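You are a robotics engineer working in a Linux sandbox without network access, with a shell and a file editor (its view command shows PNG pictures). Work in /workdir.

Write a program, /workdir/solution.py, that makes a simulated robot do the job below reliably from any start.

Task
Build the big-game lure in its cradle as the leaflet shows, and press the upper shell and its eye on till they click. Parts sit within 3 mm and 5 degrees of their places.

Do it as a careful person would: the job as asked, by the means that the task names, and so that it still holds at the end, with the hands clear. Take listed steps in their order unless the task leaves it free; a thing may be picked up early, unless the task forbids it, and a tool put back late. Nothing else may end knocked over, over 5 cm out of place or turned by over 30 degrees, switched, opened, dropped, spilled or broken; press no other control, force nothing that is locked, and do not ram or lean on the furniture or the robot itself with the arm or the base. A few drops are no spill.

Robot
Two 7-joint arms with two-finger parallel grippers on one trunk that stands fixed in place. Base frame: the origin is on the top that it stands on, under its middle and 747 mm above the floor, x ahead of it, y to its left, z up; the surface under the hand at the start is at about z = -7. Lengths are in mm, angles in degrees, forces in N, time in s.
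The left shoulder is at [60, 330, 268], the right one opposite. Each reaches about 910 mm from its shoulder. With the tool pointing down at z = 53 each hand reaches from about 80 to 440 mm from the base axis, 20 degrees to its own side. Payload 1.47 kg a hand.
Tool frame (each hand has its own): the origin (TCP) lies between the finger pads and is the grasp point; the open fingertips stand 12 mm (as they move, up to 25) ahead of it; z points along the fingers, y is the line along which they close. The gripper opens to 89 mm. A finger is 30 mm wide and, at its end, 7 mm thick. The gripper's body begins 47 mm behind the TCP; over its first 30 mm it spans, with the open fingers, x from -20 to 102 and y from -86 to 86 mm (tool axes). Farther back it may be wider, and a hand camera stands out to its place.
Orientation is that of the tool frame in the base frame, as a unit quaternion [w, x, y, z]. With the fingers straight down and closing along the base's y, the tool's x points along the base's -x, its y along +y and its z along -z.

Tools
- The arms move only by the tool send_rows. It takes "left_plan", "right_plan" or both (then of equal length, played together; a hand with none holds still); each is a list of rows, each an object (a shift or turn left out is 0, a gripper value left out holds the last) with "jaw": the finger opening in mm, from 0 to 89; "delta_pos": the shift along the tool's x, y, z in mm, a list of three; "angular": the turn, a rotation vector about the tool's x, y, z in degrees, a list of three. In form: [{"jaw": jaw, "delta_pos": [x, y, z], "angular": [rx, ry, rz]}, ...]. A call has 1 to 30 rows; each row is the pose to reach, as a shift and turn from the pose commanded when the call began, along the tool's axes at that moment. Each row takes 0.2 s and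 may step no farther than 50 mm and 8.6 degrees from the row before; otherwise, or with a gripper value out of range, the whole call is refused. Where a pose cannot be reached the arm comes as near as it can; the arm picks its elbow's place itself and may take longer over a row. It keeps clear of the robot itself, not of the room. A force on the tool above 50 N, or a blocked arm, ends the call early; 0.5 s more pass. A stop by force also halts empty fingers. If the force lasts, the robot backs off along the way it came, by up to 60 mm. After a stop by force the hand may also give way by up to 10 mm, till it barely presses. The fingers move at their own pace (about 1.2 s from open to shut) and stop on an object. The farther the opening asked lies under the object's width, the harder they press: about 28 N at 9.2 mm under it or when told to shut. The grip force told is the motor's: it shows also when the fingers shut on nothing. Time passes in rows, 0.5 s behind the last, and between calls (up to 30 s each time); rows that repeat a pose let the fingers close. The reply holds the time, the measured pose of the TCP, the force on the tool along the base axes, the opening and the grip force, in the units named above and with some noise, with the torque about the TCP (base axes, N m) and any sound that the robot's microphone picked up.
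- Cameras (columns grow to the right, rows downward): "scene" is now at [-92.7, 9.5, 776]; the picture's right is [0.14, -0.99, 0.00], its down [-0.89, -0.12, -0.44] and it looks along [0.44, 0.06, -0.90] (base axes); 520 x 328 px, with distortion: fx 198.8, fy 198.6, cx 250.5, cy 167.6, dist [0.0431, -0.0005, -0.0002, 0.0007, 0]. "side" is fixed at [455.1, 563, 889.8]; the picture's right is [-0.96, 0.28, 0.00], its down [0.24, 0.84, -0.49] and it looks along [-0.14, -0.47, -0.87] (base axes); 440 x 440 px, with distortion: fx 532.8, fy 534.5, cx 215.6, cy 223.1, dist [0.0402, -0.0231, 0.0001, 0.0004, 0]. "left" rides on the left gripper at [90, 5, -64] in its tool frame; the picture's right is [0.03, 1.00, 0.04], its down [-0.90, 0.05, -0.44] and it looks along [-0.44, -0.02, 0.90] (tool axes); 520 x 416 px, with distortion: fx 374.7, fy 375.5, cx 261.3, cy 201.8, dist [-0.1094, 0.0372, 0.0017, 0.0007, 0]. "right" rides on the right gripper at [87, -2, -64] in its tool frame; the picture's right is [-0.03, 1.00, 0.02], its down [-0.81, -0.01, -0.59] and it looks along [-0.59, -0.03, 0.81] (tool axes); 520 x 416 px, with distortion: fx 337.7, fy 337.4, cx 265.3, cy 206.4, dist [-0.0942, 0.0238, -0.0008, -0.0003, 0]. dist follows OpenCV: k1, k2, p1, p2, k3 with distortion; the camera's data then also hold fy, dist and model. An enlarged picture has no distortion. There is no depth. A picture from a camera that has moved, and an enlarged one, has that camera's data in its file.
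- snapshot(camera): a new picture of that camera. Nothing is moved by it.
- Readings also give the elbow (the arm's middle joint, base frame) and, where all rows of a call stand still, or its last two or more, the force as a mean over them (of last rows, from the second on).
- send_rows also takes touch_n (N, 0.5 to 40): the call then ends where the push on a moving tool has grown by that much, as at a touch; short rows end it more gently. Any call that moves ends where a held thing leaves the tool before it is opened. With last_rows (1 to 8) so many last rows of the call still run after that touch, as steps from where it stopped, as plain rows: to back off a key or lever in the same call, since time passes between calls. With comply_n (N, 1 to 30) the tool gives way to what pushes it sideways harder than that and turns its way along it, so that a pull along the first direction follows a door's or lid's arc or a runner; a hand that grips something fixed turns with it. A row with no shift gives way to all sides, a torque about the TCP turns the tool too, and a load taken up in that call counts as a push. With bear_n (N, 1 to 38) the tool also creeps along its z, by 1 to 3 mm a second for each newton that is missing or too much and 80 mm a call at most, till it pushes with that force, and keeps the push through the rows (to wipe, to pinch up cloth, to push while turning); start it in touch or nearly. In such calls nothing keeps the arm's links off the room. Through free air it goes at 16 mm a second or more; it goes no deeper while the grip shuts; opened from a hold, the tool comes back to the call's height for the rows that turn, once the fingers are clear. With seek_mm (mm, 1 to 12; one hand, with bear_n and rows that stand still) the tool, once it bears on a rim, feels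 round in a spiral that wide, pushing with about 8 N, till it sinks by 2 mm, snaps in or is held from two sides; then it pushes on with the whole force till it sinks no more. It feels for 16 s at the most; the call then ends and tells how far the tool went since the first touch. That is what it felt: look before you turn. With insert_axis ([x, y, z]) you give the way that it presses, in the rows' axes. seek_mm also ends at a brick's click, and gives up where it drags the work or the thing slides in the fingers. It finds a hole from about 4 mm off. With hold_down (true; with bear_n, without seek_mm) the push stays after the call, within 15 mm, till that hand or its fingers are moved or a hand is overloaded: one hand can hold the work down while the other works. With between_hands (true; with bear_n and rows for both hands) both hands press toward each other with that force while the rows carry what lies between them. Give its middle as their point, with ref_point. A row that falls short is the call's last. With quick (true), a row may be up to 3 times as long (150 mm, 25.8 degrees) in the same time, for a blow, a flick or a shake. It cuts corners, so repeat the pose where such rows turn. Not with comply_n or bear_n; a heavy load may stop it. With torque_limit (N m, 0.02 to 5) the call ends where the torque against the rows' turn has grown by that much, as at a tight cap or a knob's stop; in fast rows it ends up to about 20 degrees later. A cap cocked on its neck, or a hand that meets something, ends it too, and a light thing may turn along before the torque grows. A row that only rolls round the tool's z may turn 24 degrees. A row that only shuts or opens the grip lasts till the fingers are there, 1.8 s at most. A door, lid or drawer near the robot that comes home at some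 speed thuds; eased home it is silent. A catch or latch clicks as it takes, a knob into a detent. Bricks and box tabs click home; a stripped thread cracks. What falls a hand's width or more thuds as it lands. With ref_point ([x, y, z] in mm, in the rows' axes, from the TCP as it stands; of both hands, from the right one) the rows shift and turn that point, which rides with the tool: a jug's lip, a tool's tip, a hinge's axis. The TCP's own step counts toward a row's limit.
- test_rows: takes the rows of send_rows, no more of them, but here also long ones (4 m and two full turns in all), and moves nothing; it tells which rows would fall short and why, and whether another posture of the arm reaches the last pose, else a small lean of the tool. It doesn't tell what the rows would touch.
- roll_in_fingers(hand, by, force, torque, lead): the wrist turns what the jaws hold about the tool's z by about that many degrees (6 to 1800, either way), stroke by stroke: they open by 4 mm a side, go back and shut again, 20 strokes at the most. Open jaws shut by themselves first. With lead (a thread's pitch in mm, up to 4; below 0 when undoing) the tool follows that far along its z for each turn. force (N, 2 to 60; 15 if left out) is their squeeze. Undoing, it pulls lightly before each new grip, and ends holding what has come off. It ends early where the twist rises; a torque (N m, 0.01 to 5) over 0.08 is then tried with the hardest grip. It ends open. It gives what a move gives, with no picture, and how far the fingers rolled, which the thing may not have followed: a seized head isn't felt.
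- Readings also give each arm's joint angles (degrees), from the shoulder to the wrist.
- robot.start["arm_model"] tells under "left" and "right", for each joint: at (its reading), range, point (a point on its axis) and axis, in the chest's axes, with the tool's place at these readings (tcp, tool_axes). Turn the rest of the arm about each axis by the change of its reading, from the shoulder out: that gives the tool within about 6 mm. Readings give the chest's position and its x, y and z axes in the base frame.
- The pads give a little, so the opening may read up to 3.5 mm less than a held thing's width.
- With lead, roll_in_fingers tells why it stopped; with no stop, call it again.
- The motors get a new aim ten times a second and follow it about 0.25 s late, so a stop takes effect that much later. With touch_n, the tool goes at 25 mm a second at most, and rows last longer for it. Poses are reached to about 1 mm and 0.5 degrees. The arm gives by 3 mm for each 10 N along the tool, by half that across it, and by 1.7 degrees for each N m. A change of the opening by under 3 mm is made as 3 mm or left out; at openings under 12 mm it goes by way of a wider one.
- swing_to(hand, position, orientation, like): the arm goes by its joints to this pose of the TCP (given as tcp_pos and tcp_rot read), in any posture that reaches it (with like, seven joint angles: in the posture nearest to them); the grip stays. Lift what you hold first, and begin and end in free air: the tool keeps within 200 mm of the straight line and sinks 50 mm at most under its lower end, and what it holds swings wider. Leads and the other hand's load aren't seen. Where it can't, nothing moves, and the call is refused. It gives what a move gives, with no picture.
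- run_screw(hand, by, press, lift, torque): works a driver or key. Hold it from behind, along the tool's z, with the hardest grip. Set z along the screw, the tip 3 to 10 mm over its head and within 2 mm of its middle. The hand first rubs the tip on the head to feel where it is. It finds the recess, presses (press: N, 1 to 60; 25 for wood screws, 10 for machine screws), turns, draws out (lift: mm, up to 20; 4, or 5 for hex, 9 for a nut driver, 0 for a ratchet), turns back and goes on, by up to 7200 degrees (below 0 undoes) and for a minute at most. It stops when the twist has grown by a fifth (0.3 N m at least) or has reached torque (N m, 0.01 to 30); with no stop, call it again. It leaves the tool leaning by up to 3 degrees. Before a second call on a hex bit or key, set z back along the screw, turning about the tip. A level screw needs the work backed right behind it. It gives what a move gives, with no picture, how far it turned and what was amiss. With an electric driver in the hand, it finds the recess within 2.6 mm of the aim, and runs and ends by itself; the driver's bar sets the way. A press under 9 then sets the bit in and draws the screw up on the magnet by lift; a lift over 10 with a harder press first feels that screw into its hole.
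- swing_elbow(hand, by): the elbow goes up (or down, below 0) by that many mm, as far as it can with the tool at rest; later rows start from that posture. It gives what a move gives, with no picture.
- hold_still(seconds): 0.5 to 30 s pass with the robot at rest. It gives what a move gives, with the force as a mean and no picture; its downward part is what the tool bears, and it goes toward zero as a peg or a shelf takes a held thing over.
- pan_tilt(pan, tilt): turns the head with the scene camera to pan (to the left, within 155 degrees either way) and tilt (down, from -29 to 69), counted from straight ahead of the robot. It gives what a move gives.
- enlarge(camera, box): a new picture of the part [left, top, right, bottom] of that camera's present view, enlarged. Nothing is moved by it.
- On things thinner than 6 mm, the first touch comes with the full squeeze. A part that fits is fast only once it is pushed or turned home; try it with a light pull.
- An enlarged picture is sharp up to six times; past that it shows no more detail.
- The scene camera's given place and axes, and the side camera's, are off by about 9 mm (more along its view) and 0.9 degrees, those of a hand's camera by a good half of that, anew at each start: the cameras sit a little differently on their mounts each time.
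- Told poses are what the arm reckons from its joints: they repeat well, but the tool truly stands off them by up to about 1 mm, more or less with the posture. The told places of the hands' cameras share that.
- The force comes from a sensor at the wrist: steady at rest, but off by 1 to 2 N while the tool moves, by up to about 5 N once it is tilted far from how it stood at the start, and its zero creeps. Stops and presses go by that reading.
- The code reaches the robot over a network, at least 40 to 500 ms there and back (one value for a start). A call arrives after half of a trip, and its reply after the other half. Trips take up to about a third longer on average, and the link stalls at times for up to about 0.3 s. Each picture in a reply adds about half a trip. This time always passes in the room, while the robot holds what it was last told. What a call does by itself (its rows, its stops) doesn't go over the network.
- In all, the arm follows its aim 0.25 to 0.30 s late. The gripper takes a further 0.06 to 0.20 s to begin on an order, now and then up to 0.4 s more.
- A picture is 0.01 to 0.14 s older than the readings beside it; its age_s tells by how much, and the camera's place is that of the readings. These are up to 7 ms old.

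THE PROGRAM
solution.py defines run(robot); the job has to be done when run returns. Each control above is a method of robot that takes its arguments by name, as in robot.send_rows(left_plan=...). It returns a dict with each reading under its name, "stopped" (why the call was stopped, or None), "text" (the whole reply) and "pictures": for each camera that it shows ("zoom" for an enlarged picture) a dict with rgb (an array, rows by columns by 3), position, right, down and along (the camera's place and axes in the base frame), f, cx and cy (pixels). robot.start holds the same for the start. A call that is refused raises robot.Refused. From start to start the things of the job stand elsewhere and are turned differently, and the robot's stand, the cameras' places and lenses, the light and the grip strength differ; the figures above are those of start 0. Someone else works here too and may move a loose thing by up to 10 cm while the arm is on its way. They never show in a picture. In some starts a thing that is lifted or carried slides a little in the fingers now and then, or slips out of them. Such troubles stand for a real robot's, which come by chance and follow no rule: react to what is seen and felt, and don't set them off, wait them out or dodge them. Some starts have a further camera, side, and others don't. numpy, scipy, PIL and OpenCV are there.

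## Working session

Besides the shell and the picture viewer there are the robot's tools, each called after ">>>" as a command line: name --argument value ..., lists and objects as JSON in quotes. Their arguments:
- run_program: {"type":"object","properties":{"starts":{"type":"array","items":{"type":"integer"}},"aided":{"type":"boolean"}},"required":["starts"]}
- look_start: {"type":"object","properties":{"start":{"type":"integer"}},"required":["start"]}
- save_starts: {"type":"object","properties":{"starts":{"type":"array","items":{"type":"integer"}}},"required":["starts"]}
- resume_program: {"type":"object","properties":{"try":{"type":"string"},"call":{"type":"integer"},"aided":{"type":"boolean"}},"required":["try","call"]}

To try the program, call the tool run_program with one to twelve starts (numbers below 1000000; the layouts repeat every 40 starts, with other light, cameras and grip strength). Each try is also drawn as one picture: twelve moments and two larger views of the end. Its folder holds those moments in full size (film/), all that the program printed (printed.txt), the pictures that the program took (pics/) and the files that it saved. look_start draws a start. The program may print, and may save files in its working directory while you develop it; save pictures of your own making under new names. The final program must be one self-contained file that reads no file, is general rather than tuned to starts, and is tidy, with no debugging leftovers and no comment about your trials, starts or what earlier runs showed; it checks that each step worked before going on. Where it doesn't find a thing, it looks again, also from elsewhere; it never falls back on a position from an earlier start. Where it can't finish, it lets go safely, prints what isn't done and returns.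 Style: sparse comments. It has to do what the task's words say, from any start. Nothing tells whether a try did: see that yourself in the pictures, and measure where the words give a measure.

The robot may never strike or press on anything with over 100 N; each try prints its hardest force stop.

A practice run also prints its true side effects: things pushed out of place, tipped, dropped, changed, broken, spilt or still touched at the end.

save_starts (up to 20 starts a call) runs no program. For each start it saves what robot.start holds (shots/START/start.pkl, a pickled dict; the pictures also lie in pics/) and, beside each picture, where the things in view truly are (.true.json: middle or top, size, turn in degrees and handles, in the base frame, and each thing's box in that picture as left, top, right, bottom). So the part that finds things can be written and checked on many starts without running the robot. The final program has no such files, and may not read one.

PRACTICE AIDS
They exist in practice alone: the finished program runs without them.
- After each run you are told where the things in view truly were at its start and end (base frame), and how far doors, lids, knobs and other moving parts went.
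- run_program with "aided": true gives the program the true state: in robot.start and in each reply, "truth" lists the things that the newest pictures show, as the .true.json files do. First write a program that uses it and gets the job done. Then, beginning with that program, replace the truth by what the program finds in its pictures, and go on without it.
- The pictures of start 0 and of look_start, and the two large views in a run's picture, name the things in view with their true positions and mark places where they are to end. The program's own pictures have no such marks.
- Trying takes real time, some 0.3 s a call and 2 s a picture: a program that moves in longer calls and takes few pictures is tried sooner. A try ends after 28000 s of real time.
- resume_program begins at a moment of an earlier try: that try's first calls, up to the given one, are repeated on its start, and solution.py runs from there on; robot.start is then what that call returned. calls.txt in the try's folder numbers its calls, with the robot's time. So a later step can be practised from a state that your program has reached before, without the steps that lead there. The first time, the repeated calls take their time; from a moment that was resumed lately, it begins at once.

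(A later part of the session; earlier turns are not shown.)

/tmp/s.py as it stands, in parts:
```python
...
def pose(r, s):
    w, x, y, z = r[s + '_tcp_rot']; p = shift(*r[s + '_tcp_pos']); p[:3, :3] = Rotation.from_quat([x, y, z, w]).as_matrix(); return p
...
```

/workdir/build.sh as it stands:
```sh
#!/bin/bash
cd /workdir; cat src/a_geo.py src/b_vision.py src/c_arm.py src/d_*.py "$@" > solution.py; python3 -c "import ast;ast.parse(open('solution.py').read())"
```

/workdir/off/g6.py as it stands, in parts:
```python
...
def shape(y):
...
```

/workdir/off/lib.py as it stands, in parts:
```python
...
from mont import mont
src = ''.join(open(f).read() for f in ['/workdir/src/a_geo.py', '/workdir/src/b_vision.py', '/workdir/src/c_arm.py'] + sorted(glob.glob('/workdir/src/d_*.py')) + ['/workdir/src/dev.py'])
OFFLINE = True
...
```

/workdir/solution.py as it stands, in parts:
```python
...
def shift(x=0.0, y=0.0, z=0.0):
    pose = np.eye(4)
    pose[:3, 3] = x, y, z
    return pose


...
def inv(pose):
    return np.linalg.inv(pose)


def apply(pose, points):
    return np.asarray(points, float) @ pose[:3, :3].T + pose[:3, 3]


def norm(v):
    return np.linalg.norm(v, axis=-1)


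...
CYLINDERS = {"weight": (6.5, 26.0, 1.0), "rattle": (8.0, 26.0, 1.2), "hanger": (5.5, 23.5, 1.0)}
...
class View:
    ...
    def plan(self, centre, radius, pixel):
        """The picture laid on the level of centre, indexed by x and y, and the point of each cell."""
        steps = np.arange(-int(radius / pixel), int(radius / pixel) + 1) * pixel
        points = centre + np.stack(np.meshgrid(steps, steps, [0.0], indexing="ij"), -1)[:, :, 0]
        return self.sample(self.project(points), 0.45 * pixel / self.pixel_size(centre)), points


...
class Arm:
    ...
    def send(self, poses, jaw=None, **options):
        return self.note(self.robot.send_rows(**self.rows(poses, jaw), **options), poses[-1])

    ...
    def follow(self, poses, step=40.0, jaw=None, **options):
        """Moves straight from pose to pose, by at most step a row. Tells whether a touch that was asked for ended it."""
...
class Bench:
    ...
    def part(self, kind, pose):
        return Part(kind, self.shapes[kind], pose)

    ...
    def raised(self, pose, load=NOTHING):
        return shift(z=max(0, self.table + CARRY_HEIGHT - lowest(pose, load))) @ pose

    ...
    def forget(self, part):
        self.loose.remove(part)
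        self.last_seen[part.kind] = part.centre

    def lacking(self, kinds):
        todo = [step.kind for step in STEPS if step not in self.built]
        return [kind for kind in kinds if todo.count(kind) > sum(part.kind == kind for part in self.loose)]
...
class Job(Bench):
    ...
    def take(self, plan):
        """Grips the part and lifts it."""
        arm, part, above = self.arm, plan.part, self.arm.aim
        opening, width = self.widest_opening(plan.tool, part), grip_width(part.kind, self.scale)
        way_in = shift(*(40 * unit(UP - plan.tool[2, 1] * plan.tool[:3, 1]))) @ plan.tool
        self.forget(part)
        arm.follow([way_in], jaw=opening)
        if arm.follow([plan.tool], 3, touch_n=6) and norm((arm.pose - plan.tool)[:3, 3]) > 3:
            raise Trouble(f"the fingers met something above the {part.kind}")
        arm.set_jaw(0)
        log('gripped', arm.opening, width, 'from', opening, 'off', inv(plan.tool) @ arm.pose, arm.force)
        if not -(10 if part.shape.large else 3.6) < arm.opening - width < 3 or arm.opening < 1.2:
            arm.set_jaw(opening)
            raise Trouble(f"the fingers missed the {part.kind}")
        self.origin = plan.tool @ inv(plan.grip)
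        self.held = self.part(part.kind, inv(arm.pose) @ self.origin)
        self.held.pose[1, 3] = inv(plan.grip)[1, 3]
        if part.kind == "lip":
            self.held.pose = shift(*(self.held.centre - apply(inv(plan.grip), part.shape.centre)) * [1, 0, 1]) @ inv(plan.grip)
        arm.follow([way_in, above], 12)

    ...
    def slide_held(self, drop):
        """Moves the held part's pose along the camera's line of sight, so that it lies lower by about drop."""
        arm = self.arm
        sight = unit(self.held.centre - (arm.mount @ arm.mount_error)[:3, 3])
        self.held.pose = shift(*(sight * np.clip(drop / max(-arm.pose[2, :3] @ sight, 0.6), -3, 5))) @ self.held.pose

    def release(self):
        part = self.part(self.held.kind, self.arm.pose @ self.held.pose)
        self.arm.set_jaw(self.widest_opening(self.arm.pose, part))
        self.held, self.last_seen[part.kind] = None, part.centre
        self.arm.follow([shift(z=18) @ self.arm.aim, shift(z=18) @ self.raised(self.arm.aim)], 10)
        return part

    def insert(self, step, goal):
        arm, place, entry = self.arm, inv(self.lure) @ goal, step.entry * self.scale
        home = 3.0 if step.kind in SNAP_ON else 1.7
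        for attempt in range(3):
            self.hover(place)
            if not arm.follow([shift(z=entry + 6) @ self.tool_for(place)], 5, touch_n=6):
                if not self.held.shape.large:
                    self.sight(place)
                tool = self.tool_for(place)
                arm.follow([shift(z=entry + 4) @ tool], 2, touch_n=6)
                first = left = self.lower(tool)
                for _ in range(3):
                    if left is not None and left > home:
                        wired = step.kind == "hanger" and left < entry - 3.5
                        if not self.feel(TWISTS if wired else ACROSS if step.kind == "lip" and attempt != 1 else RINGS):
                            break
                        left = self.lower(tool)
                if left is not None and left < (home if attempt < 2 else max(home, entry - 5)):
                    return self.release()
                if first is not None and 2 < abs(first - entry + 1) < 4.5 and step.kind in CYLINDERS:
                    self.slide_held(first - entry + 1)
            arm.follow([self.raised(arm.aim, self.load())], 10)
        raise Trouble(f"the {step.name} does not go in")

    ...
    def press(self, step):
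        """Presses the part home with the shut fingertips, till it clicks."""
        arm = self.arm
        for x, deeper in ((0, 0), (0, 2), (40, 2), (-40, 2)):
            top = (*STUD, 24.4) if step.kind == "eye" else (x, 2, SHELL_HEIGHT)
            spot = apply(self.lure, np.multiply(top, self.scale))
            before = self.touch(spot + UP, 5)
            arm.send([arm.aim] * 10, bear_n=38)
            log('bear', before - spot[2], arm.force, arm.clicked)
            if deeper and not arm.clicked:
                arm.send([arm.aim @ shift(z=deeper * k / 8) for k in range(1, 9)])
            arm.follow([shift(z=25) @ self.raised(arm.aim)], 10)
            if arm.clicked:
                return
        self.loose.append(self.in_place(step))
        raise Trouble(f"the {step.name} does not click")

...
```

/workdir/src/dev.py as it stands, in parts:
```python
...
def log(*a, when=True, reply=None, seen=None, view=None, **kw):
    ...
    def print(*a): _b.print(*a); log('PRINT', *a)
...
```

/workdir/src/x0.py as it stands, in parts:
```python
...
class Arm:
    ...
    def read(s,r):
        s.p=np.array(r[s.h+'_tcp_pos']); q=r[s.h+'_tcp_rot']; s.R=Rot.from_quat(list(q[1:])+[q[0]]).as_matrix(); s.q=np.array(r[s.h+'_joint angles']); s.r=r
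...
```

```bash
        """The part's pose if the view shows it in its place."""
        part = self.in_place(step)
        shape, poses, sigmas = part.shape, [part.pose], [0.1, 0.1, 2, 0.2, 0.2, 3]
        blockers = solids_of([self.in_place(other) for other in self.built if other is not step], True)
        if shape.large:
            poses, sigmas, blockers = poses + match(shape, poses, view, 6, 0.7), [2, 2, 2, 1, 1, 1], ()
        pose, share = best_fit(shape, poses, [view], sigmas, reaches=(3, 2, 1.5, 1, 0.6, 0.4), blockers=blockers)
        pose, clarity = with_ring(shape, pose, [view], blockers)
        off = np.abs(apply(pose, shape.cloud) - part.cloud()).max(0)
        log('CHECK', step.name, share, clarity, off, view=view, parts=[part], scale=self.scale)
        if share > 0.55 and clarity > 0.36 and norm(off[:2]) < 4 and off[2] < (4 if step.kind in SNAP_ON else 2.3):
            return pose

    def check(self, step):
        """Looks, if need be from three sides, whether the part sits in its place. If not, it counts as loose again."""
        part, views = self.in_place(step), []
        points, large = around(part.centre, part.shape.radius + 25), part.shape.large
        for sides in [(-90, 90), (-50, 130), (50, -130)] if large else [(), (-60,), (60,)]:
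            yaws = [heading(part.pose[:3, 0]) + side for side in sides]
            with suppress(Trouble):
                views.append(self.look_from(points, 260 if large else 190, yaws, tiles=1 + large) if yaws else self.look(points))
                if not large:
                    self.sight_work(views[-1], [part])
                pose = self.seat_of(step, views[-1])
                if pose is not None:
                    if large:
                        self.lure = shift(*pose[:2, 3], self.lure[2, 3]) @ turn(z=heading(pose[:3, 0]))
                    return
        part.pose, share = relocate(part, views[-2:], () if large else solids_of(self.fixed_parts(), True))
        if share > 0.55:
            self.loose.append(part)
        raise Trouble(f"the {step.name} does not sit in its place")

    def inspect(self):
        """Before the lure is closed: looks whether all that is in it still sits in its place."""
        self.use(self.arm_for(self.lure[:3, 3]))
        view = self.look_from(around(self.lure[:3, 3], 130), 250, [heading(self.lure[:3, 0]) + 90 * k for k in (-1, 1)], tiles=2)
        if not self.sight_work(view):
            self.find_work()
            raise Trouble("the lure is not where it was")
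        for step in [step for step in self.built[1:] if self.seat_of(step, view) is None]:
            self.built.remove(step)
            self.check(step)
            self.built.append(step)

    # the whole

    def recover(self):
        """Lifts the hand clear and puts back what it still holds, or else sets it down where it is."""
        arm = self.arm
        for goal in (self.origin, self.origin, None):
            with suppress(Trouble, self.robot.Refused):
                if self.held:
                    arm.set_jaw(0)
                    self.last_seen[self.held.kind] = arm.pose[:3, 3]
                    if arm.opening < 1.2:
                        self.held = None
                arm.follow([self.raised(arm.aim, self.load())], 10)
                if self.held:
                    below = shift(z=self.table - lowest(arm.pose, self.load())) @ arm.pose @ self.held.pose
                    self.set_down(below if goal is None else goal)
                return

    def persist(self, action, *arguments, times=3):
        for _ in range(times - 1):
            try:
                return action(*arguments)
            except (Trouble, self.robot.Refused) as trouble:
                print(f"Trying again: {trouble}.")
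                self.recover()
        return action(*arguments)

    def next_step(self):
        step = next(step for step in STEPS if step not in self.built)
        if step.kind == "upper shell" and not any(plan.part.kind == step.kind for plan in self.tried):
            self.inspect()
        for _ in range(3):
            plan = self.approach(step)
            self.take(plan)
            if not plan.part.lying:
                break
            self.stand_up(plan.goal)
        else:
            raise Trouble(f"the {step.kind} does not stay upright")
        self.arm.clicked = False
        self.insert(step, plan.goal)
        self.check(step)
        if step.kind in SNAP_ON:
            self.press(step)
        self.built.append(step)
        self.tried = []

    def build(self):
        try:
            self.persist(self.clear_view)
            self.persist(self.find_cradle)
            self.persist(self.calibrate, self.right)
            self.search(["weight", "rattle", "hanger", "lip", "eye"], looks=3)
            self.persist(self.calibrate, self.left)
            self.search(["lower shell", "upper shell"], looks=3)
            for _ in range(2 * len(STEPS)):
                if len(self.built) < len(STEPS):
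                    self.persist(self.next_step, times=7)
        except (Trouble, self.robot.Refused) as trouble:
            print(f"Giving up: {trouble}.")
            self.recover()
        with suppress(Trouble, self.robot.Refused):
            self.park()
        undone = [step.name for step in STEPS if step not in self.built]
        print(f"Not done: {', '.join(undone)}." if undone else "The lure is built.")


def run(robot):
    Job(robot).build()
E
python3 - <<'E'
def sub(path, old, new, count=1):
    s=open(path).read(); assert old in s, old; open(path,'w').write(s.replace(old,new,count))
sub('/workdir/src/d_1room.py','''    def move_by(''','''    def is_roomy(self, arm):
        """Whether the walls are beyond the reach of the arm's elbow."""
        return (self.walls @ np.r_[arm.shoulder, 1]).max() < -430

    def move_by(''')
E
./build.sh src/dev.py; (python3 off/t_plan.py 4 7 25 19 0 1 & python3 off/t_plan.py 31 5 3 32 2 26; wait)
```

```text
4 loL14/20 weR1 weR0 weR0 raR2 raR0 haR0 haR2 haR2/10 liR1 upL0 eyR1 3s
7 loL5/20 weR0 weR0 weR0 raR0 raR0 haR0 haR2 haR2 liR1 upL2/10 eyR1 2s
31 loL3/10 weR0 weR3/10 weR5/20 raR1/10 raR6/30 haR4/10 haR10/30 haR4/10 liR2/10 upL1 eyR6/30 13s
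25 loL0 weR1/10 weR4/10 weLR43/30 raR1/10 raR2/10 haR3/10 haR6/10 haR2/10 liR4/20 upL0 eyR2/10 11s
19 loL0 weR1/10 weR2/10 weR8/10 raR0 raR0 haR0 haR4 haR7/20 liR2/10 upL2/10 eyR1 8s
5 loL0 weR2/10 weR2/10 weR6/30 raR5/20 raR6/30 haR0 haR2 haR3/10 liR1 upL0 eyR6/30 12s
0 loL2 weR1/10 weR2/10 weR6/20 raR0 raLR16/45 haR0 haR1 haR1 liR2 upL0 eyR2/10 6s
3 loL0 weR1 weR1 weR4/20 raR1/10 raR6/30 haR0 haR2 haR5/20 liR1/10 upL2 eyR6/30 8s
1 loL0 weR0 weR2/10 weLR22/45 raR0 raR0 haR0 haR2 haR3 liR2 upL17/20 eyR1 5s
32 loL0 weR0 weR5/20 weR5/20 raR2/10 raR6/30 haR0 haR2 haR8/30 liR0 upL2/10 eyR1/10 9s
2 loL7/20 weR0 weR1 weR2/10 raR2/10 raR5/20 haR1 haR10/30 haR2/10 liR2/10 upL0 eyR6/30 9s
26 loL12/30 weR0 weR2/10 weR4/10 raR0 raR0 haR2/10 haR6/30 haR7/30 liR1 upL1 eyR4/20 9s
```

```bash
cd /workdir && cat > sub.py <<'E'
import glob
def sub(old, new, count=1):
    hits=[p for p in sorted(glob.glob('/workdir/src/[a-d]_*.py'))+['/workdir/src/dev.py'] if old in open(p).read()]
    assert len(hits)==1, (hits, old)
    s=open(hits[0]).read(); assert count!=1 or s.count(old)==1, ('many', old); open(hits[0],'w').write(s.replace(old,new))
E
python3 - <<'E'
from sub import sub
sub('''            arm.follow([shift(z=25) @ self.raised(arm.aim)], 10)
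''','''            arm.send([shift(z=0.3 * norm(arm.force) + 4) @ arm.aim] * 2)
            arm.follow([shift(z=25) @ self.raised(arm.aim)], 10)
''')
sub('''        self.held, self.last_seen[part.kind] = None, part.centre
''','''        self.held = None
''')
sub('''        if share > 0.55:
            self.loose.append(part)
''','''        self.last_seen[part.kind] = part.centre
        if share > 0.55:
            self.loose.append(part)
''')
sub('''        self.held = self.part(part.kind, inv(arm.pose) @ self.origin)
        self.held.pose[1, 3] = inv(plan.grip)[1, 3]
        if part.kind == "lip":
            self.held.pose = shift(*(self.held.centre - apply(inv(plan.grip), part.shape.centre)) * [1, 0, 1]) @ inv(plan.grip)
''','''        x, _, z = apply(inv(arm.pose), plan.tool[:3, 3])
        self.held = self.part(part.kind, shift(x, 0, z) @ inv(plan.grip))
''')
sub('''2 < abs(first - entry + 1) < 4.5 and step.kind in CYLINDERS:
                    self.slide_held(first - entry + 1)''','''2 < abs(first - entry) < 4 and step.kind in CYLINDERS:
                    self.slide_held(first - entry)''')
E
cat > off/sum.py <<'E'
import sys, glob, re
for d in sorted(glob.glob(f'/workdir/runs/{sys.argv[1]}*'), key=lambda d: (d.split('_')[0], int(d.split('start')[1]))):
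    o=[]; name=None; nf=0; w=['0']
    try: L=open(d+'/log.txt').read().splitlines()
    except FileNotFoundError: print(d,'no log'); continue
    for l in L:
        w=l.split()
        if len(w)<2: continue
        if w[1]=='plan' and w[2]!='cost':
            n=re.split(' (left|right) ',l.split(' ',2)[2])[0]
            if n!=name: o.append('|'+n[:2]); name=n
        if w[1]=='feel': nf+=1
        elif nf: o.append(f'f{nf}'); nf=0
        if w[1]=='lowered': o.append('%.1f'%float(w[3])+('' if w[2]=='True' else '!'))
        if w[1]=='bear': o.append('b'+w[2]+('' if w[-1]=='True' else '!'))
        if w[1]=='PRINT': o.append('<'+w[0]+' '+' '.join(w[2:]).replace('Trying again: ','')[:70]+'>')
        if w[1] in('no','swing','swung','TEST','REFUSED'): o.append({'no':'n'+w[2][:1],'swing':'sr','swung':'sw','TEST':'T','REFUSED':'RF'}[w[1]])
        if 'find_work' in l: o.append('FW')
    s=' '.join(o); s=re.sub(r'\b(ns|nm|T|sw)( \1\b)+',lambda m:m.group(1)+'*%d'%len(m.group(0).split()),s)
    print(d.split('/')[-1], w[0]+'s', s)
E
./build.sh src/dev.py && python3 -m pyflakes solution.py 2>&1 | head
```

```text
python3.13: No module named pyflakes
```

>>> run_program --starts '[7,0,22,25]' --aided true

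```text
start 7: the program ran to its end; ended at 309 s after 295 calls; force stops 0; side effects: none; picture: runs/015_start7/film.png
truly, at the start (base frame, mm): lure cradle middle [282.0, -155.0, 16.0], turned -22.0 degrees; lower lure shell middle [210.0, 174.0, 22.0], turned -75.0 degrees; brass weight middle [506.0, -508.0, 23.0], turned 160.0 degrees; brass weight middle [428.0, -527.0, 23.0], turned -93.0 degrees; brass weight middle [334.0, -350.0, 23.0], turned -102.0 degrees; lure rattle middle [496.0, -438.0, 23.0], turned 128.0 degrees; lure rattle middle [366.0, -434.0, 23.0], turned -165.0 degrees; hook hanger middle [319.0, -416.0, 12.0], turned 12.0 degrees; hook hanger middle [458.0, -355.0, 21.0], turned 119.0 degrees; hook hanger middle [440.0, -473.0, 21.0], turned -109.0 degrees; diving lip middle [463.0, -456.0, 26.0], turned -82.0 degrees; upper lure shell middle [329.0, 193.0, 20.0], turned 141.0 degrees; lure eye middle [377.0, -526.0, 22.0], turned -72.0 degrees; lure fittings board middle [409.0, -431.0, 10.0], turned -72.0 degrees; lure leaflet middle [595.0, -74.0, 132.0], turned -74.0 degrees; orange t-shirt middle [538.0, -678.0, 31.0], its own corners (two of the hem, then the upper outer ends) [[561.0, -753.0, 1.0], [535.0, -685.0, 1.0], [622.0, -607.0, 0.0], [476.0, -749.0, 0.0]], the middle of its top edge [539.0, -591.0, 4.0], 21% lying open
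truly, at the end (base frame, mm): lure cradle middle [282.0, -155.0, 16.0], turned -22.0 degrees; lower lure shell middle [285.0, -148.0, 33.0], turned -22.0 degrees; brass weight middle [506.0, -508.0, 23.0], turned 160.0 degrees; brass weight middle [428.0, -527.0, 23.0], turned -93.0 degrees; brass weight middle [334.0, -350.0, 23.0], turned -102.0 degrees; lure rattle middle [496.0, -438.0, 23.0], turned 128.0 degrees; lure rattle middle [366.0, -434.0, 23.0], turned -165.0 degrees; hook hanger middle [319.0, -416.0, 12.0], turned 12.0 degrees; hook hanger middle [458.0, -355.0, 21.0], turned 119.0 degrees; hook hanger middle [440.0, -473.0, 21.0], turned -109.0 degrees; diving lip middle [463.0, -456.0, 26.0], turned -82.0 degrees; upper lure shell middle [329.0, 193.0, 20.0], turned 141.0 degrees; lure eye middle [377.0, -526.0, 22.0], turned -72.0 degrees; lure fittings board middle [409.0, -431.0, 10.0], turned -72.0 degrees; folded orange t-shirt middle [267.0, -730.0, 31.0], turned -75.0 degrees; lure leaflet middle [595.0, -74.0, 132.0], turned -74.0 degrees
Trying again: the cradle is not to be seen.
Trying again: the cradle is not to be seen.
Trying again: the left arm finds no way.
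Trying again: the left arm finds no way.
Trying again: the left arm finds no way.
Trying again: the left arm finds no way.
Trying again: the left arm finds no way.
Trying again: the left arm finds no way.
Giving up: the left arm finds no way.
Not done: weight at -50 mm, weight at -26 mm, weight at -2 mm, rattle at 14 mm, rattle at 44 mm, hanger at 91 mm, hanger at 28 mm, hanger at -91 mm, lip, upper shell, eye.

start 0: the program ran to its end; ended at 2463 s after 1382 calls; force stops 0; side effects: none; picture: runs/015_start0/film.png
truly, at the start (base frame, mm): lure cradle middle [272.0, 32.0, 9.0], turned 127.0 degrees; lower lure shell middle [301.0, 335.0, 14.0], turned -110.0 degrees; brass weight middle [215.0, -185.0, 6.0], turned -118.0 degrees; brass weight middle [266.0, -243.0, 14.0], turned 98.0 degrees; brass weight middle [205.0, -342.0, 6.0], turned 151.0 degrees; lure rattle middle [340.0, -188.0, 14.0], turned 70.0 degrees; lure rattle middle [317.0, -127.0, 1.0], turned -20.0 degrees; hook hanger middle [394.0, -166.0, 13.0], turned 52.0 degrees; hook hanger middle [306.0, -249.0, 13.0], turned -52.0 degrees; hook hanger middle [212.0, -146.0, 4.0], turned -166.0 degrees; diving lip middle [373.0, -306.0, 18.0], turned -91.0 degrees; upper lure shell middle [402.0, 282.0, 12.0], turned -109.0 degrees; lure eye middle [248.0, -320.0, 13.0], turned -97.0 degrees; lure leaflet middle [580.0, 99.0, 125.0], turned -102.0 degrees; lure fittings board middle [310.0, -254.0, 2.0], turned -97.0 degrees; orange t-shirt middle [345.0, -545.0, 25.0], its own corners (two of the hem, then the upper outer ends) [[344.0, -624.0, -6.0], [340.0, -552.0, -6.0], [447.0, -504.0, -6.0], [264.0, -594.0, -6.0]], the middle of its top edge [374.0, -464.0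, -2.0], 21% lying open
truly, at the end (base frame, mm): lure cradle middle [272.0, 32.0, 9.0], turned 127.0 degrees; lower lure shell middle [267.0, 26.0, 25.0], turned 127.0 degrees; brass weight middle [302.0, -9.0, 28.0], turned 79.0 degrees; brass weight middle [291.0, 12.0, 28.0], turned 125.0 degrees; brass weight middle [278.0, 31.0, 28.0], turned 119.0 degrees; lure rattle middle [249.0, 30.0, 28.0], turned 77.0 degrees; lure rattle middle [234.0, 55.0, 28.0], turned 90.0 degrees; hook hanger middle [270.0, 62.0, 27.0], turned 36.0 degrees; hook hanger middle [327.0, -54.0, 27.0], turned -53.0 degrees; hook hanger middle [207.0, 106.0, 27.0], turned 127.0 degrees; diving lip middle [240.0, 105.0, 29.0], turned 78.0 degrees; upper lure shell middle [267.0, 26.0, 40.0], turned 127.0 degrees; lure eye middle [256.0, 190.0, 0.0], turned 35.0 degrees; orange t-shirt middle [345.0, -545.0, 25.0], its own corners (two of the hem, then the upper outer ends) [[344.0, -624.0, -6.0], [340.0, -552.0, -6.0], [447.0, -504.0, -6.0], [264.0, -594.0, -6.0]], the middle of its top edge [374.0, -464.0, -2.0], 21% lying open; lure body board middle [369.0, 294.0, -3.0], turned -93.0 degrees; lure fittings board middle [310.0, -254.0, 2.0], turned -97.0 degrees
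Trying again: the fingers met something above the rattle.
Trying again: the part slipped out of the fingers.
Trying again: no eye is to be seen.
Trying again: no eye is to be seen.
Trying again: no eye is to be seen.
Trying again: no eye is to be seen.
Trying again: no eye is to be seen.
Giving up: no eye is to be seen.
Not done: eye.

start 22: the program ran to its end; ended at 1003 s after 621 calls; force stops 0; side effects: none; picture: runs/015_start22/film.png
truly, at the start (base frame, mm): lure cradle middle [259.0, 30.0, 13.0], turned -169.0 degrees; lower lure shell middle [189.0, 291.0, 18.0], turned 98.0 degrees; brass weight middle [276.0, -379.0, 10.0], turned -103.0 degrees; brass weight middle [253.0, -238.0, 10.0], turned -16.0 degrees; brass weight middle [304.0, -180.0, 19.0], turned 162.0 degrees; lure rattle middle [429.0, -300.0, 19.0], turned 176.0 degrees; lure rattle middle [241.0, -175.0, 10.0], turned 146.0 degrees; hook hanger middle [380.0, -206.0, 18.0], turned -76.0 degrees; hook hanger middle [287.0, -234.0, 18.0], turned 5.0 degrees; hook hanger middle [358.0, -285.0, 18.0], turned 165.0 degrees; diving lip middle [391.0, -281.0, 23.0], turned -85.0 degrees; upper lure shell middle [301.0, 333.0, 16.0], turned -48.0 degrees; lure eye middle [310.0, -344.0, 19.0], turned -80.0 degrees; lure leaflet middle [552.0, -8.0, 130.0], turned -83.0 degrees; orange t-shirt middle [465.0, -523.0, 29.0], its own corners (two of the hem, then the upper outer ends) [[484.0, -600.0, -2.0], [462.0, -531.0, -2.0], [552.0, -457.0, -2.0], [399.0, -591.0, -2.0]], the middle of its top edge [471.0, -437.0, 2.0], 21% lying open; lure fittings board middle [348.0, -259.0, 7.0], turned -80.0 degrees
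truly, at the end (base frame, mm): lure cradle middle [259.0, 30.0, 13.0], turned -169.0 degrees; lower lure shell middle [258.0, 23.0, 29.0], turned -169.0 degrees; brass weight middle [282.0, 38.0, 32.0], turned 25.0 degrees; brass weight middle [258.0, 36.0, 32.0], turned -10.0 degrees; brass weight middle [305.0, 39.0, 32.0], turned -166.0 degrees; lure rattle middle [247.0, 9.0, 32.0], turned -128.0 degrees; lure rattle middle [218.0, 5.0, 32.0], turned 123.0 degrees; hook hanger middle [160.0, 4.0, 31.0], turned -169.0 degrees; hook hanger middle [227.0, 41.0, 31.0], turned 100.0 degrees; hook hanger middle [356.0, 42.0, 31.0], turned 10.0 degrees; diving lip middle [177.0, 32.0, 33.0], turned 140.0 degrees; upper lure shell middle [258.0, 23.0, 44.0], turned -169.0 degrees; lure eye middle [182.0, 5.0, 54.0], turned -11.0 degrees; lure body board middle [248.0, 307.0, 2.0], turned -73.0 degrees; folded orange t-shirt middle [191.0, -562.0, 28.0], turned -78.0 degrees; folded orange t-shirt middle [200.0, -556.0, 7.0], turned -81.0 degrees
Trying again: the lip does not go in.
The lure is built.

start 25: the program ran to its end; ended at 341 s after 238 calls; force stops 0; side effects: none; picture: runs/015_start25/film.png
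truly, at the start (base frame, mm): lure cradle middle [254.0, -244.0, 8.0], turned -97.0 degrees; lower lure shell middle [336.0, 63.0, 13.0], turned -84.0 degrees; brass weight middle [322.0, -500.0, -2.0], turned 76.0 degrees; brass weight middle [270.0, -423.0, 5.0], turned -110.0 degrees; brass weight middle [210.0, -476.0, 13.0], turned -82.0 degrees; lure rattle middle [308.0, -444.0, 13.0], turned 71.0 degrees; lure rattle middle [224.0, -452.0, 16.0], turned 108.0 degrees; hook hanger middle [207.0, -622.0, 12.0], turned -43.0 degrees; hook hanger middle [229.0, -509.0, 12.0], turned 119.0 degrees; hook hanger middle [133.0, -535.0, 12.0], turned 84.0 degrees; diving lip middle [279.0, -581.0, 17.0], turned -110.0 degrees; upper lure shell middle [243.0, 96.0, 10.0], turned -101.0 degrees; lure eye middle [142.0, -601.0, 11.0], turned -100.0 degrees; folded orange t-shirt middle [-23.0, -767.0, 22.0], turned -96.0 degrees; folded orange t-shirt middle [-13.0, -764.0, 1.0], turned -98.0 degrees; orange t-shirt middle [249.0, -812.0, 23.0], its own corners (two of the hem, then the upper outer ends) [[244.0, -891.0, -8.0], [244.0, -818.0, -8.0], [353.0, -774.0, -8.0], [166.0, -857.0, -8.0]], the middle of its top edge [281.0, -731.0, -4.0], 21% lying open
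truly, at the end (base frame, mm): lure cradle middle [254.0, -244.0, 8.0], turned -97.0 degrees; lower lure shell middle [263.0, -246.0, 26.0], turned -97.0 degrees; brass weight middle [322.0, -500.0, -2.0], turned 76.0 degrees; brass weight middle [263.0, -192.0, 29.0], turned 144.0 degrees; brass weight middle [256.0, -217.0, 29.0], turned -2.0 degrees; lure rattle middle [308.0, -444.0, 13.0], turned 71.0 degrees; lure rattle middle [224.0, -452.0, 16.0], turned 108.0 degrees; hook hanger middle [207.0, -622.0, 12.0], turned -43.0 degrees; hook hanger middle [229.0, -509.0, 12.0], turned 119.0 degrees; hook hanger middle [133.0, -535.0, 12.0], turned 84.0 degrees; diving lip middle [279.0, -581.0, 17.0], turned -110.0 degrees; upper lure shell middle [243.0, 96.0, 11.0], turned -101.0 degrees; lure eye middle [142.0, -601.0, 11.0], turned -100.0 degrees; lure fittings board middle [212.0, -530.0, 0.0], turned -100.0 degrees; orange t-shirt middle [249.0, -812.0, 23.0], its own corners (two of the hem, then the upper outer ends) [[244.0, -891.0, -8.0], [244.0, -818.0, -8.0], [353.0, -774.0, -8.0], [166.0, -857.0, -8.0]], the middle of its top edge [281.0, -731.0, -4.0], 21% lying open; lure body board middle [282.0, 82.0, -5.0], turned -101.0 degrees
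Trying again: there is no way to take the weight.
Trying again: there is no way to take the weight.
Trying again: there is no way to take the weight.
Trying again: there is no way to take the weight.
Trying again: there is no way to take the weight.
Trying again: there is no way to take the weight.
Giving up: there is no way to take the weight.
Not done: weight at -2 mm, rattle at 14 mm, rattle at 44 mm, hanger at 91 mm, hanger at 28 mm, hanger at -91 mm, lip, upper shell, eye.
```

```bash
cd /workdir; python3 off/sum.py 015 | cut -c1-900; grep -v -e view -e feel runs/015_start7/log.txt | head -50 | cut -c1-170
```

```text
015_start0 2463s |lo 0.3 |we -0.9 |we -0.4 |we -0.7 |ra <383 the fingers met something above the rattle.> ns nm -1.0 T |ra ns T ns*3 -0.7 -0.6 |ha 7.1 f3 -0.9 |ha ns nm 1.8 f2 -0.7 |ha 7.5 f1 -0.6 |li 13.0 f9 -0.4 |up 1.6 b1.45 |ey <823 the part slipped out of the fingers.> <1091 no eye is to be seen.> <1348 no eye is to be seen.> <1601 no eye is to be seen.> <1886 no eye is to be seen.> <2152 no eye is to be seen.> <2438 Giving up: no eye is to be seen.> <2463 Not done: eye.>
015_start7 309s ns nm ns nm ns nm ns nm ns nm ns nm ns nm ns nm ns nm ns nm ns nm ns nm |lo FW FW FW <171 the cradle is not to be seen.> -1.0 FW FW FW <224 the cradle is not to be seen.> -0.7 FW FW FW -0.6 ns nm ns nm ns nm ns nm ns nm ns nm ns nm ns nm ns nm ns nm <299 the left arm finds no way.> ns nm ns nm ns nm ns nm ns nm ns nm ns nm ns nm ns nm ns nm <301 the left arm finds no way.> ns nm ns nm ns nm ns nm ns nm ns nm ns nm ns nm ns nm ns nm <302 the left arm finds no way.> ns nm ns nm ns nm ns nm ns nm ns nm ns nm ns nm ns nm ns nm <304 the left arm finds no way.> ns nm ns nm ns nm ns nm ns nm ns nm ns nm ns nm ns nm ns nm <305 the left arm finds no way.> ns nm ns nm ns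 nm ns nm ns nm ns nm ns nm ns nm ns nm ns nm <306 the left arm finds no way.> ns nm ns nm ns nm ns nm ns nm ns nm ns nm ns nm ns nm ns nm <308 Giving up: the left arm finds no way.> ns nm ns nm ns nm ns nm ns nm ns
015_start22 1003s sw T |lo -0.3 |we -0.2 |we -0.1 |we -0.7 |ra -0.5 |ra -0.4 |ha 0.4 |ha 3.8 f2 0.0 |ha 0.3 |li 16.9 f9 14.1 f6 3.4 f9 3.4 f18 17.0 f1 14.2 f9 <765 the lip does not go in.> 3.4 -0.1 |up 9.4 f10 4.1 f6 1.2 b1.44 |ey 1.1 b0.83 <1003 The lure is built.>
015_start25 341s T sr nm T sr nm T sr nm T sr nm T sr nm T sr nm T sr nm T |lo -0.2 |we -0.1 |we -0.2 <308 there is no way to take the weight.> <313 there is no way to take the weight.> <317 there is no way to take the weight.> <321 there is no way to take the weight.> <324 there is no way to take the weight.> <329 there is no way to take the weight.> <332 Giving up: there is no way to take the weight.> <341 Not done: weight at -2 mm, rattle at 14 mm, rattle at 44 mm, hanger at>
0 room [508.08 -122.52 -5.00|0.0 0.0 16.0] [   0.97    0.25    0.   -706.13   -0.25    0.97    0.   -457.95] [-565.11 -153.62]
5 no swing
5 no move [350.00 330.10 305.00|180.0 0.0 0.0] False
5 no swing
5 no move [310.00 330.10 305.00|180.0 0.0 0.0] False
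5 no swing
5 no move [345.59 279.74 305.00|180.0 0.0 -10.0] False
5 no swing
5 no move [306.20 286.69 305.00|180.0 0.0 -10.0] False
5 no swing
5 no move [332.51 230.91 305.00|180.0 0.0 -20.0] False
5 no swing
5 no move [311.15 185.10 305.00|180.0 0.0 -30.0] False
5 no swing
5 no move [294.92 244.59 305.00|180.0 0.0 -20.0] False
5 no swing
5 no move [276.51 205.10 305.00|180.0 0.0 -30.0] False
5 no swing
5 no move [350.00 330.10 305.00|180.0 0.0 0.0] False
14 room [508.08 -122.52 -5.00|0.0 0.0 16.0] [   0.97    0.24    0.   -718.02   -0.24    0.97    0.   -460.2 ] [-581.45 -153.85]
58 calibrated [-2.79 1.99 -3.86|-0.4 0.0 0.4] [284.58 -147.31 20.05|0.0 0.0 -22.2] 1.03 0.30
64 loose [('rat', 495, -439, 21), ('eye', 375, -528, 19), ('rat', 364, -434, 21), ('han', 462, -364, 18), ('wei', 505, -509, 22), ('han', 442, -463, 19), ('wei', 331, -34
82 no swing
82 no move [284.36 -199.12 199.97|180.0 -5.0 -64.8] False
82 no swing
82 no move [279.87 -185.80 173.47|180.0 -5.0 -64.8] False
82 no swing
82 no move [268.00 -164.34 205.77|180.0 -17.0 -64.8] False
117 calibrated [-5.48 1.30 4.21|0.2 -0.2 -0.1] [284.21 -147.37 20.02|0.0 0.0 -22.1] 1.03 0.47
126 loose [('rat', 495, -439, 21), ('eye', 375, -528, 19), ('rat', 364, -434, 21), ('han', 462, -364, 18), ('wei', 505, -509, 22), ('han', 442, -463, 19), ('wei', 331, -3
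126 plan lower shell left 4.00 tool [215.56 152.44 39.08|179.6 20.1 -75.6] grip [22.74 0.00 12.13|180.0 20.0 0.0] put [305.28 -155.94 49.62|180.0 20.0 -22.1]
142 plan lower shell left 4.01 tool [215.81 152.44 38.78|179.7 20.1 -75.5] grip [22.74 0.00 12.13|180.0 20.0 0.0] put [305.28 -155.94 49.62|180.0 20.0 -22.1]
151 gripped 57.20 57.05 from 73.05 off [-0.01 0.02 -0.13|0.0 0.3 -0.2] [ 0.  -0.4  0.8]
156 held lower 0.68 [ 0.46 -0.03  0.64] [ 0.15 -0.13  0.12] y -0.03
171 PRINT Trying again: the cradle is not to be seen.
183 lowered True -1.01 [0.48 -0.25 0.90|-0.1 0.0 -0.3] [ 0.  -0.2 -0.1]
187 plan lower shell left 9.00 tool [216.08 152.36 37.77|179.7 20.1 -75.3] grip [22.74 0.00 12.13|180.0 20.0 0.0] put [305.28 -155.94 49.62|180.0 20.0 -22.1]
194 plan lower shell left 9.00 tool [216.00 152.29 38.64|179.7 20.1 -75.2] grip [22.74 0.00 12.13|180.0 20.0 0.0] put [305.28 -155.94 49.62|180.0 20.0 -22.1]
204 gripped 57.20 57.05 from 73.05 off [0.04 -0.46 -0.51|0.2 0.3 0.1] [-0.1 -0.3  0.6]
209 held lower 0.72 [0.08 0.18 0.63] [-0.1  -0.26 -0.17] y 0.18
224 PRINT Trying again: the cradle is not to be seen.
236 lowered True -0.72 [0.39 -0.32 0.63|-0.0 0.0 0.1] [ 0.  -0.3  0.8]
240 plan lower shell left 14.00 tool [216.34 152.22 37.92|179.7 20.0 -75.4] grip [22.74 0.00 12.13|180.0 20.0 0.0] put [305.28 -155.94 49.62|180.0 20.0 -22.1]
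247 plan lower shell left 14.01 tool [216.39 152.14 38.71|179.7 20.1 -75.3] grip [22.74 0.00 12.13|180.0 20.0 0.0] put [305.28 -155.94 49.62|180.0 20.0 -22.1]
257 gripped 57.20 57.05 from 73.05 off [0.01 -0.17 -0.52|-0.1 0.1 -0.3] [ 0.2 -0.5  0.4]
262 held lower 0.72 [ 0.24 -0.08  0.74] [0.31 0.01 0.15] y -0.08
283 held lower 0.73 [-0.01 -0.01  0.03] [ 0.01  0.04 -0.01] y -0.09
292 lowered True -0.56 [0.70 0.30 0.34|-0.2 0.3 -0.3] [-0.2 -0.3  0.5]
299 no swing
299 no move [348.82 356.19 305.00|180.0 0.0 5.2] False
```

```bash
cd /workdir && grep -e "work" runs/015_start7/log.txt | cut -c1-120; cat off/show.py; grep -n -A22 "plan lip" runs/015_start22/log.txt | grep -v feel | cut -c1-150 | head -30
```

```text
156   view 5 work 0.39 [-3.68 -0.01 -0.03|-0.0 -0.0 -0.2]
160   view 6 find_work 0.00
165   view 7 find_work 0.00
171   view 8 find_work 0.00
209   view 11 work 0.41 [-0.11 -0.10 0.06|-0.0 0.0 0.2]
213   view 12 find_work 0.00
218   view 13 find_work 0.00
224   view 14 find_work 0.00
262   view 17 work 0.36 [-0.14 -0.12 0.07|-0.0 0.0 0.3]
266   view 18 find_work 0.08
271   view 19 find_work 0.13
277   view 20 find_work 0.93
283   view 21 work 0.87 [-0.42 -0.34 -0.03|-0.0 0.2 -0.1]
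exec(open('/workdir/off/lib.py').read())
run = sys.argv[1]; D = load(run); ims = []; cache = {}
for i in sys.argv[2:]:
    raw = i.endswith('r'); i = int(i.rstrip('r'))
    d = D[i]; v = undump(d); k = 640 / v.size[0]; im = cv2.resize(bgr(v.rgb), None, fx=k, fy=k, interpolation=cv2.INTER_CUBIC)
    if 'parts' in d and not raw:
        sh = cache.setdefault(round(d['scale'], 3), None) or make_shapes(d['scale']); cache[round(d['scale'], 3)] = sh
        for kind, pose in d['parts']: draw(im, v, sh[kind], pose, (255, 0, 255) if 'shell' in kind or kind == 'cradle' else (0, 255, 0), k)
    cv2.putText(im, f"{i} {d['tag']}", (4, 16), 0, 0.55, (0, 255, 255), 1); ims.append(im)
h = max(i.shape[0] for i in ims); ims = [np.pad(i, ((0, h - i.shape[0]), (0, 0), (0, 0))) for i in ims]
n = 2 if len(ims) in (2, 4) else min(3, len(ims))
while len(ims) % n: ims.append(0 * ims[0])
cv2.imwrite('/workdir/v/show.png', np.vstack([np.hstack(ims[i:i + n]) for i in range(0, len(ims), n)]))
120:612 plan lip right 1.38 tool [390.98 -280.40 50.27|179.5 6.8 94.5] grip [27.39 -0.00 26.97|180.0 0.0 180.0] put [177.41 35.01 60.43|180.0 -0.0 -39
121-617   view 55 examine lip 0.81 [388.16 -256.54 18.32|0.3 -7.0 -85.4] moved [-1.14 -0.09 -1.85] foot 7.72
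122-622   view 56 examine lip 0.71 [389.41 -256.50 19.54|0.2 -6.9 -85.4] moved [1.25 0.04 1.16] foot 8.94
123:622 plan lip right 1.41 tool [391.21 -280.40 49.58|179.8 6.9 94.6] grip [27.39 -0.00 26.97|180.0 0.0 180.0] put [177.41 35.01 60.43|180.0 -0.0 -39
124-632 gripped 2.80 2.70 from 18.70 off [0.21 0.00 0.06|-0.2 -0.2 0.3] [-0.6 -0.2  0.1]
125-641 held lip 0.72 [ 2.23  0.56 -3.59] [ 0.25  0.29 -0.3 ] y 0.56
126-641   view 57 work 0.88 [1.37 0.49 -0.39|0.0 -0.0 -0.0]
127-647 held lip 0.72 [ 0.04 -0.05  0.03] [ 0.1   0.04 -0.06] y 0.51
128-647   view 58 work 0.84 [-0.48 -0.23 -0.30|-0.0 -0.0 -0.1]
129-651 lowered True 16.95 [-0.24 -0.63 -16.96|-0.0 -0.0 -0.3] [-0.4  0.   0.2]
139-665 lowered True 14.05 [-0.05 2.07 -14.04|0.2 -0.1 0.1] [-0.4 -0.1  1.1]
--
197:785 plan lip right 3.40 tool [391.97 -283.85 55.74|179.6 -3.2 94.6] grip [31.64 -0.00 29.29|180.0 -10.0 180.0] put [169.52 37.31 62.11|180.0 -10.0
198-790   view 63 examine lip 0.81 [388.92 -258.63 18.17|0.2 -7.0 -85.8] moved [-1.19 -2.66 -4.66] foot 7.57
199-795   view 64 examine lip 0.75 [390.03 -258.38 18.97|0.2 -7.0 -85.8] moved [1.09 0.24 0.78] foot 8.37
200:795 plan lip right 3.44 tool [391.96 -286.16 51.88|179.8 -3.0 94.2] grip [31.64 -0.00 29.29|180.0 -10.0 180.0] put [169.52 37.31 62.11|180.0 -10.0
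201-805 gripped 2.80 2.70 from 18.70 off [0.46 -0.13 0.11|-0.1 0.0 0.1] [-0.4 -0.6  0. ]
202-814 held lip 0.73 [-0.03  0.28 -0.03] [0.03 1.44 0.02] y 0.28
203-814   view 65 work 0.87 [-0.40 0.92 -0.01|-0.0 -0.0 -0.2]
204-820 held lip 0.81 [-0.05  0.03 -0.04] [0.06 0.24 0.06] y 0.31
205-820   view 66 work 0.79 [0.09 -0.15 -0.05|-0.0 -0.0 -0.0]
206-826 lowered True -0.14 [-0.15 -0.40 0.12|-0.1 0.1 -0.3] [-0.5 -0.7  1.1]
207-830   view 67 work 0.82 [0.00 0.08 0.22|-0.0 -0.1 -0.0]
208-830   view 68 CHECK lip 0.70 1.00 [0.39 0.5  2.11]
209-837   view 69 work 0.81 [-0.37 -0.36 0.82|0.3 0.1 0.0]
210-837   view 70 CHECK weight at -50 mm 0.73 1.00 [0.16 0.16 0.56]
211-837   view 71 CHECK weight at -26 mm 0.76 1.00 [0.18 0.14 0.94]
212-837   view 72 CHECK weight at -2 mm 0.80 1.00 [0.19 0.06 0.58]
213-837   view 73 CHECK rattle at 14 mm 0.77 1.00 [0.15 0.04 0.71]
214-837   view 74 CHECK rattle at 44 mm 0.82 1.00 [0.04 0.05 0.73]
```

```bash
cd /workdir && python3 off/show.py 015_start7 11 6 && cp v/show.png v/a.png && python3 off/show.py 015_start22 57 57r && python3 -c "
import cv2,numpy as np
a,b=cv2.imread('v/a.png'),cv2.imread('v/show.png'); cv2.imwrite('v/show.png',np.vstack([a,b]))"
```

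```text
(no output)
```

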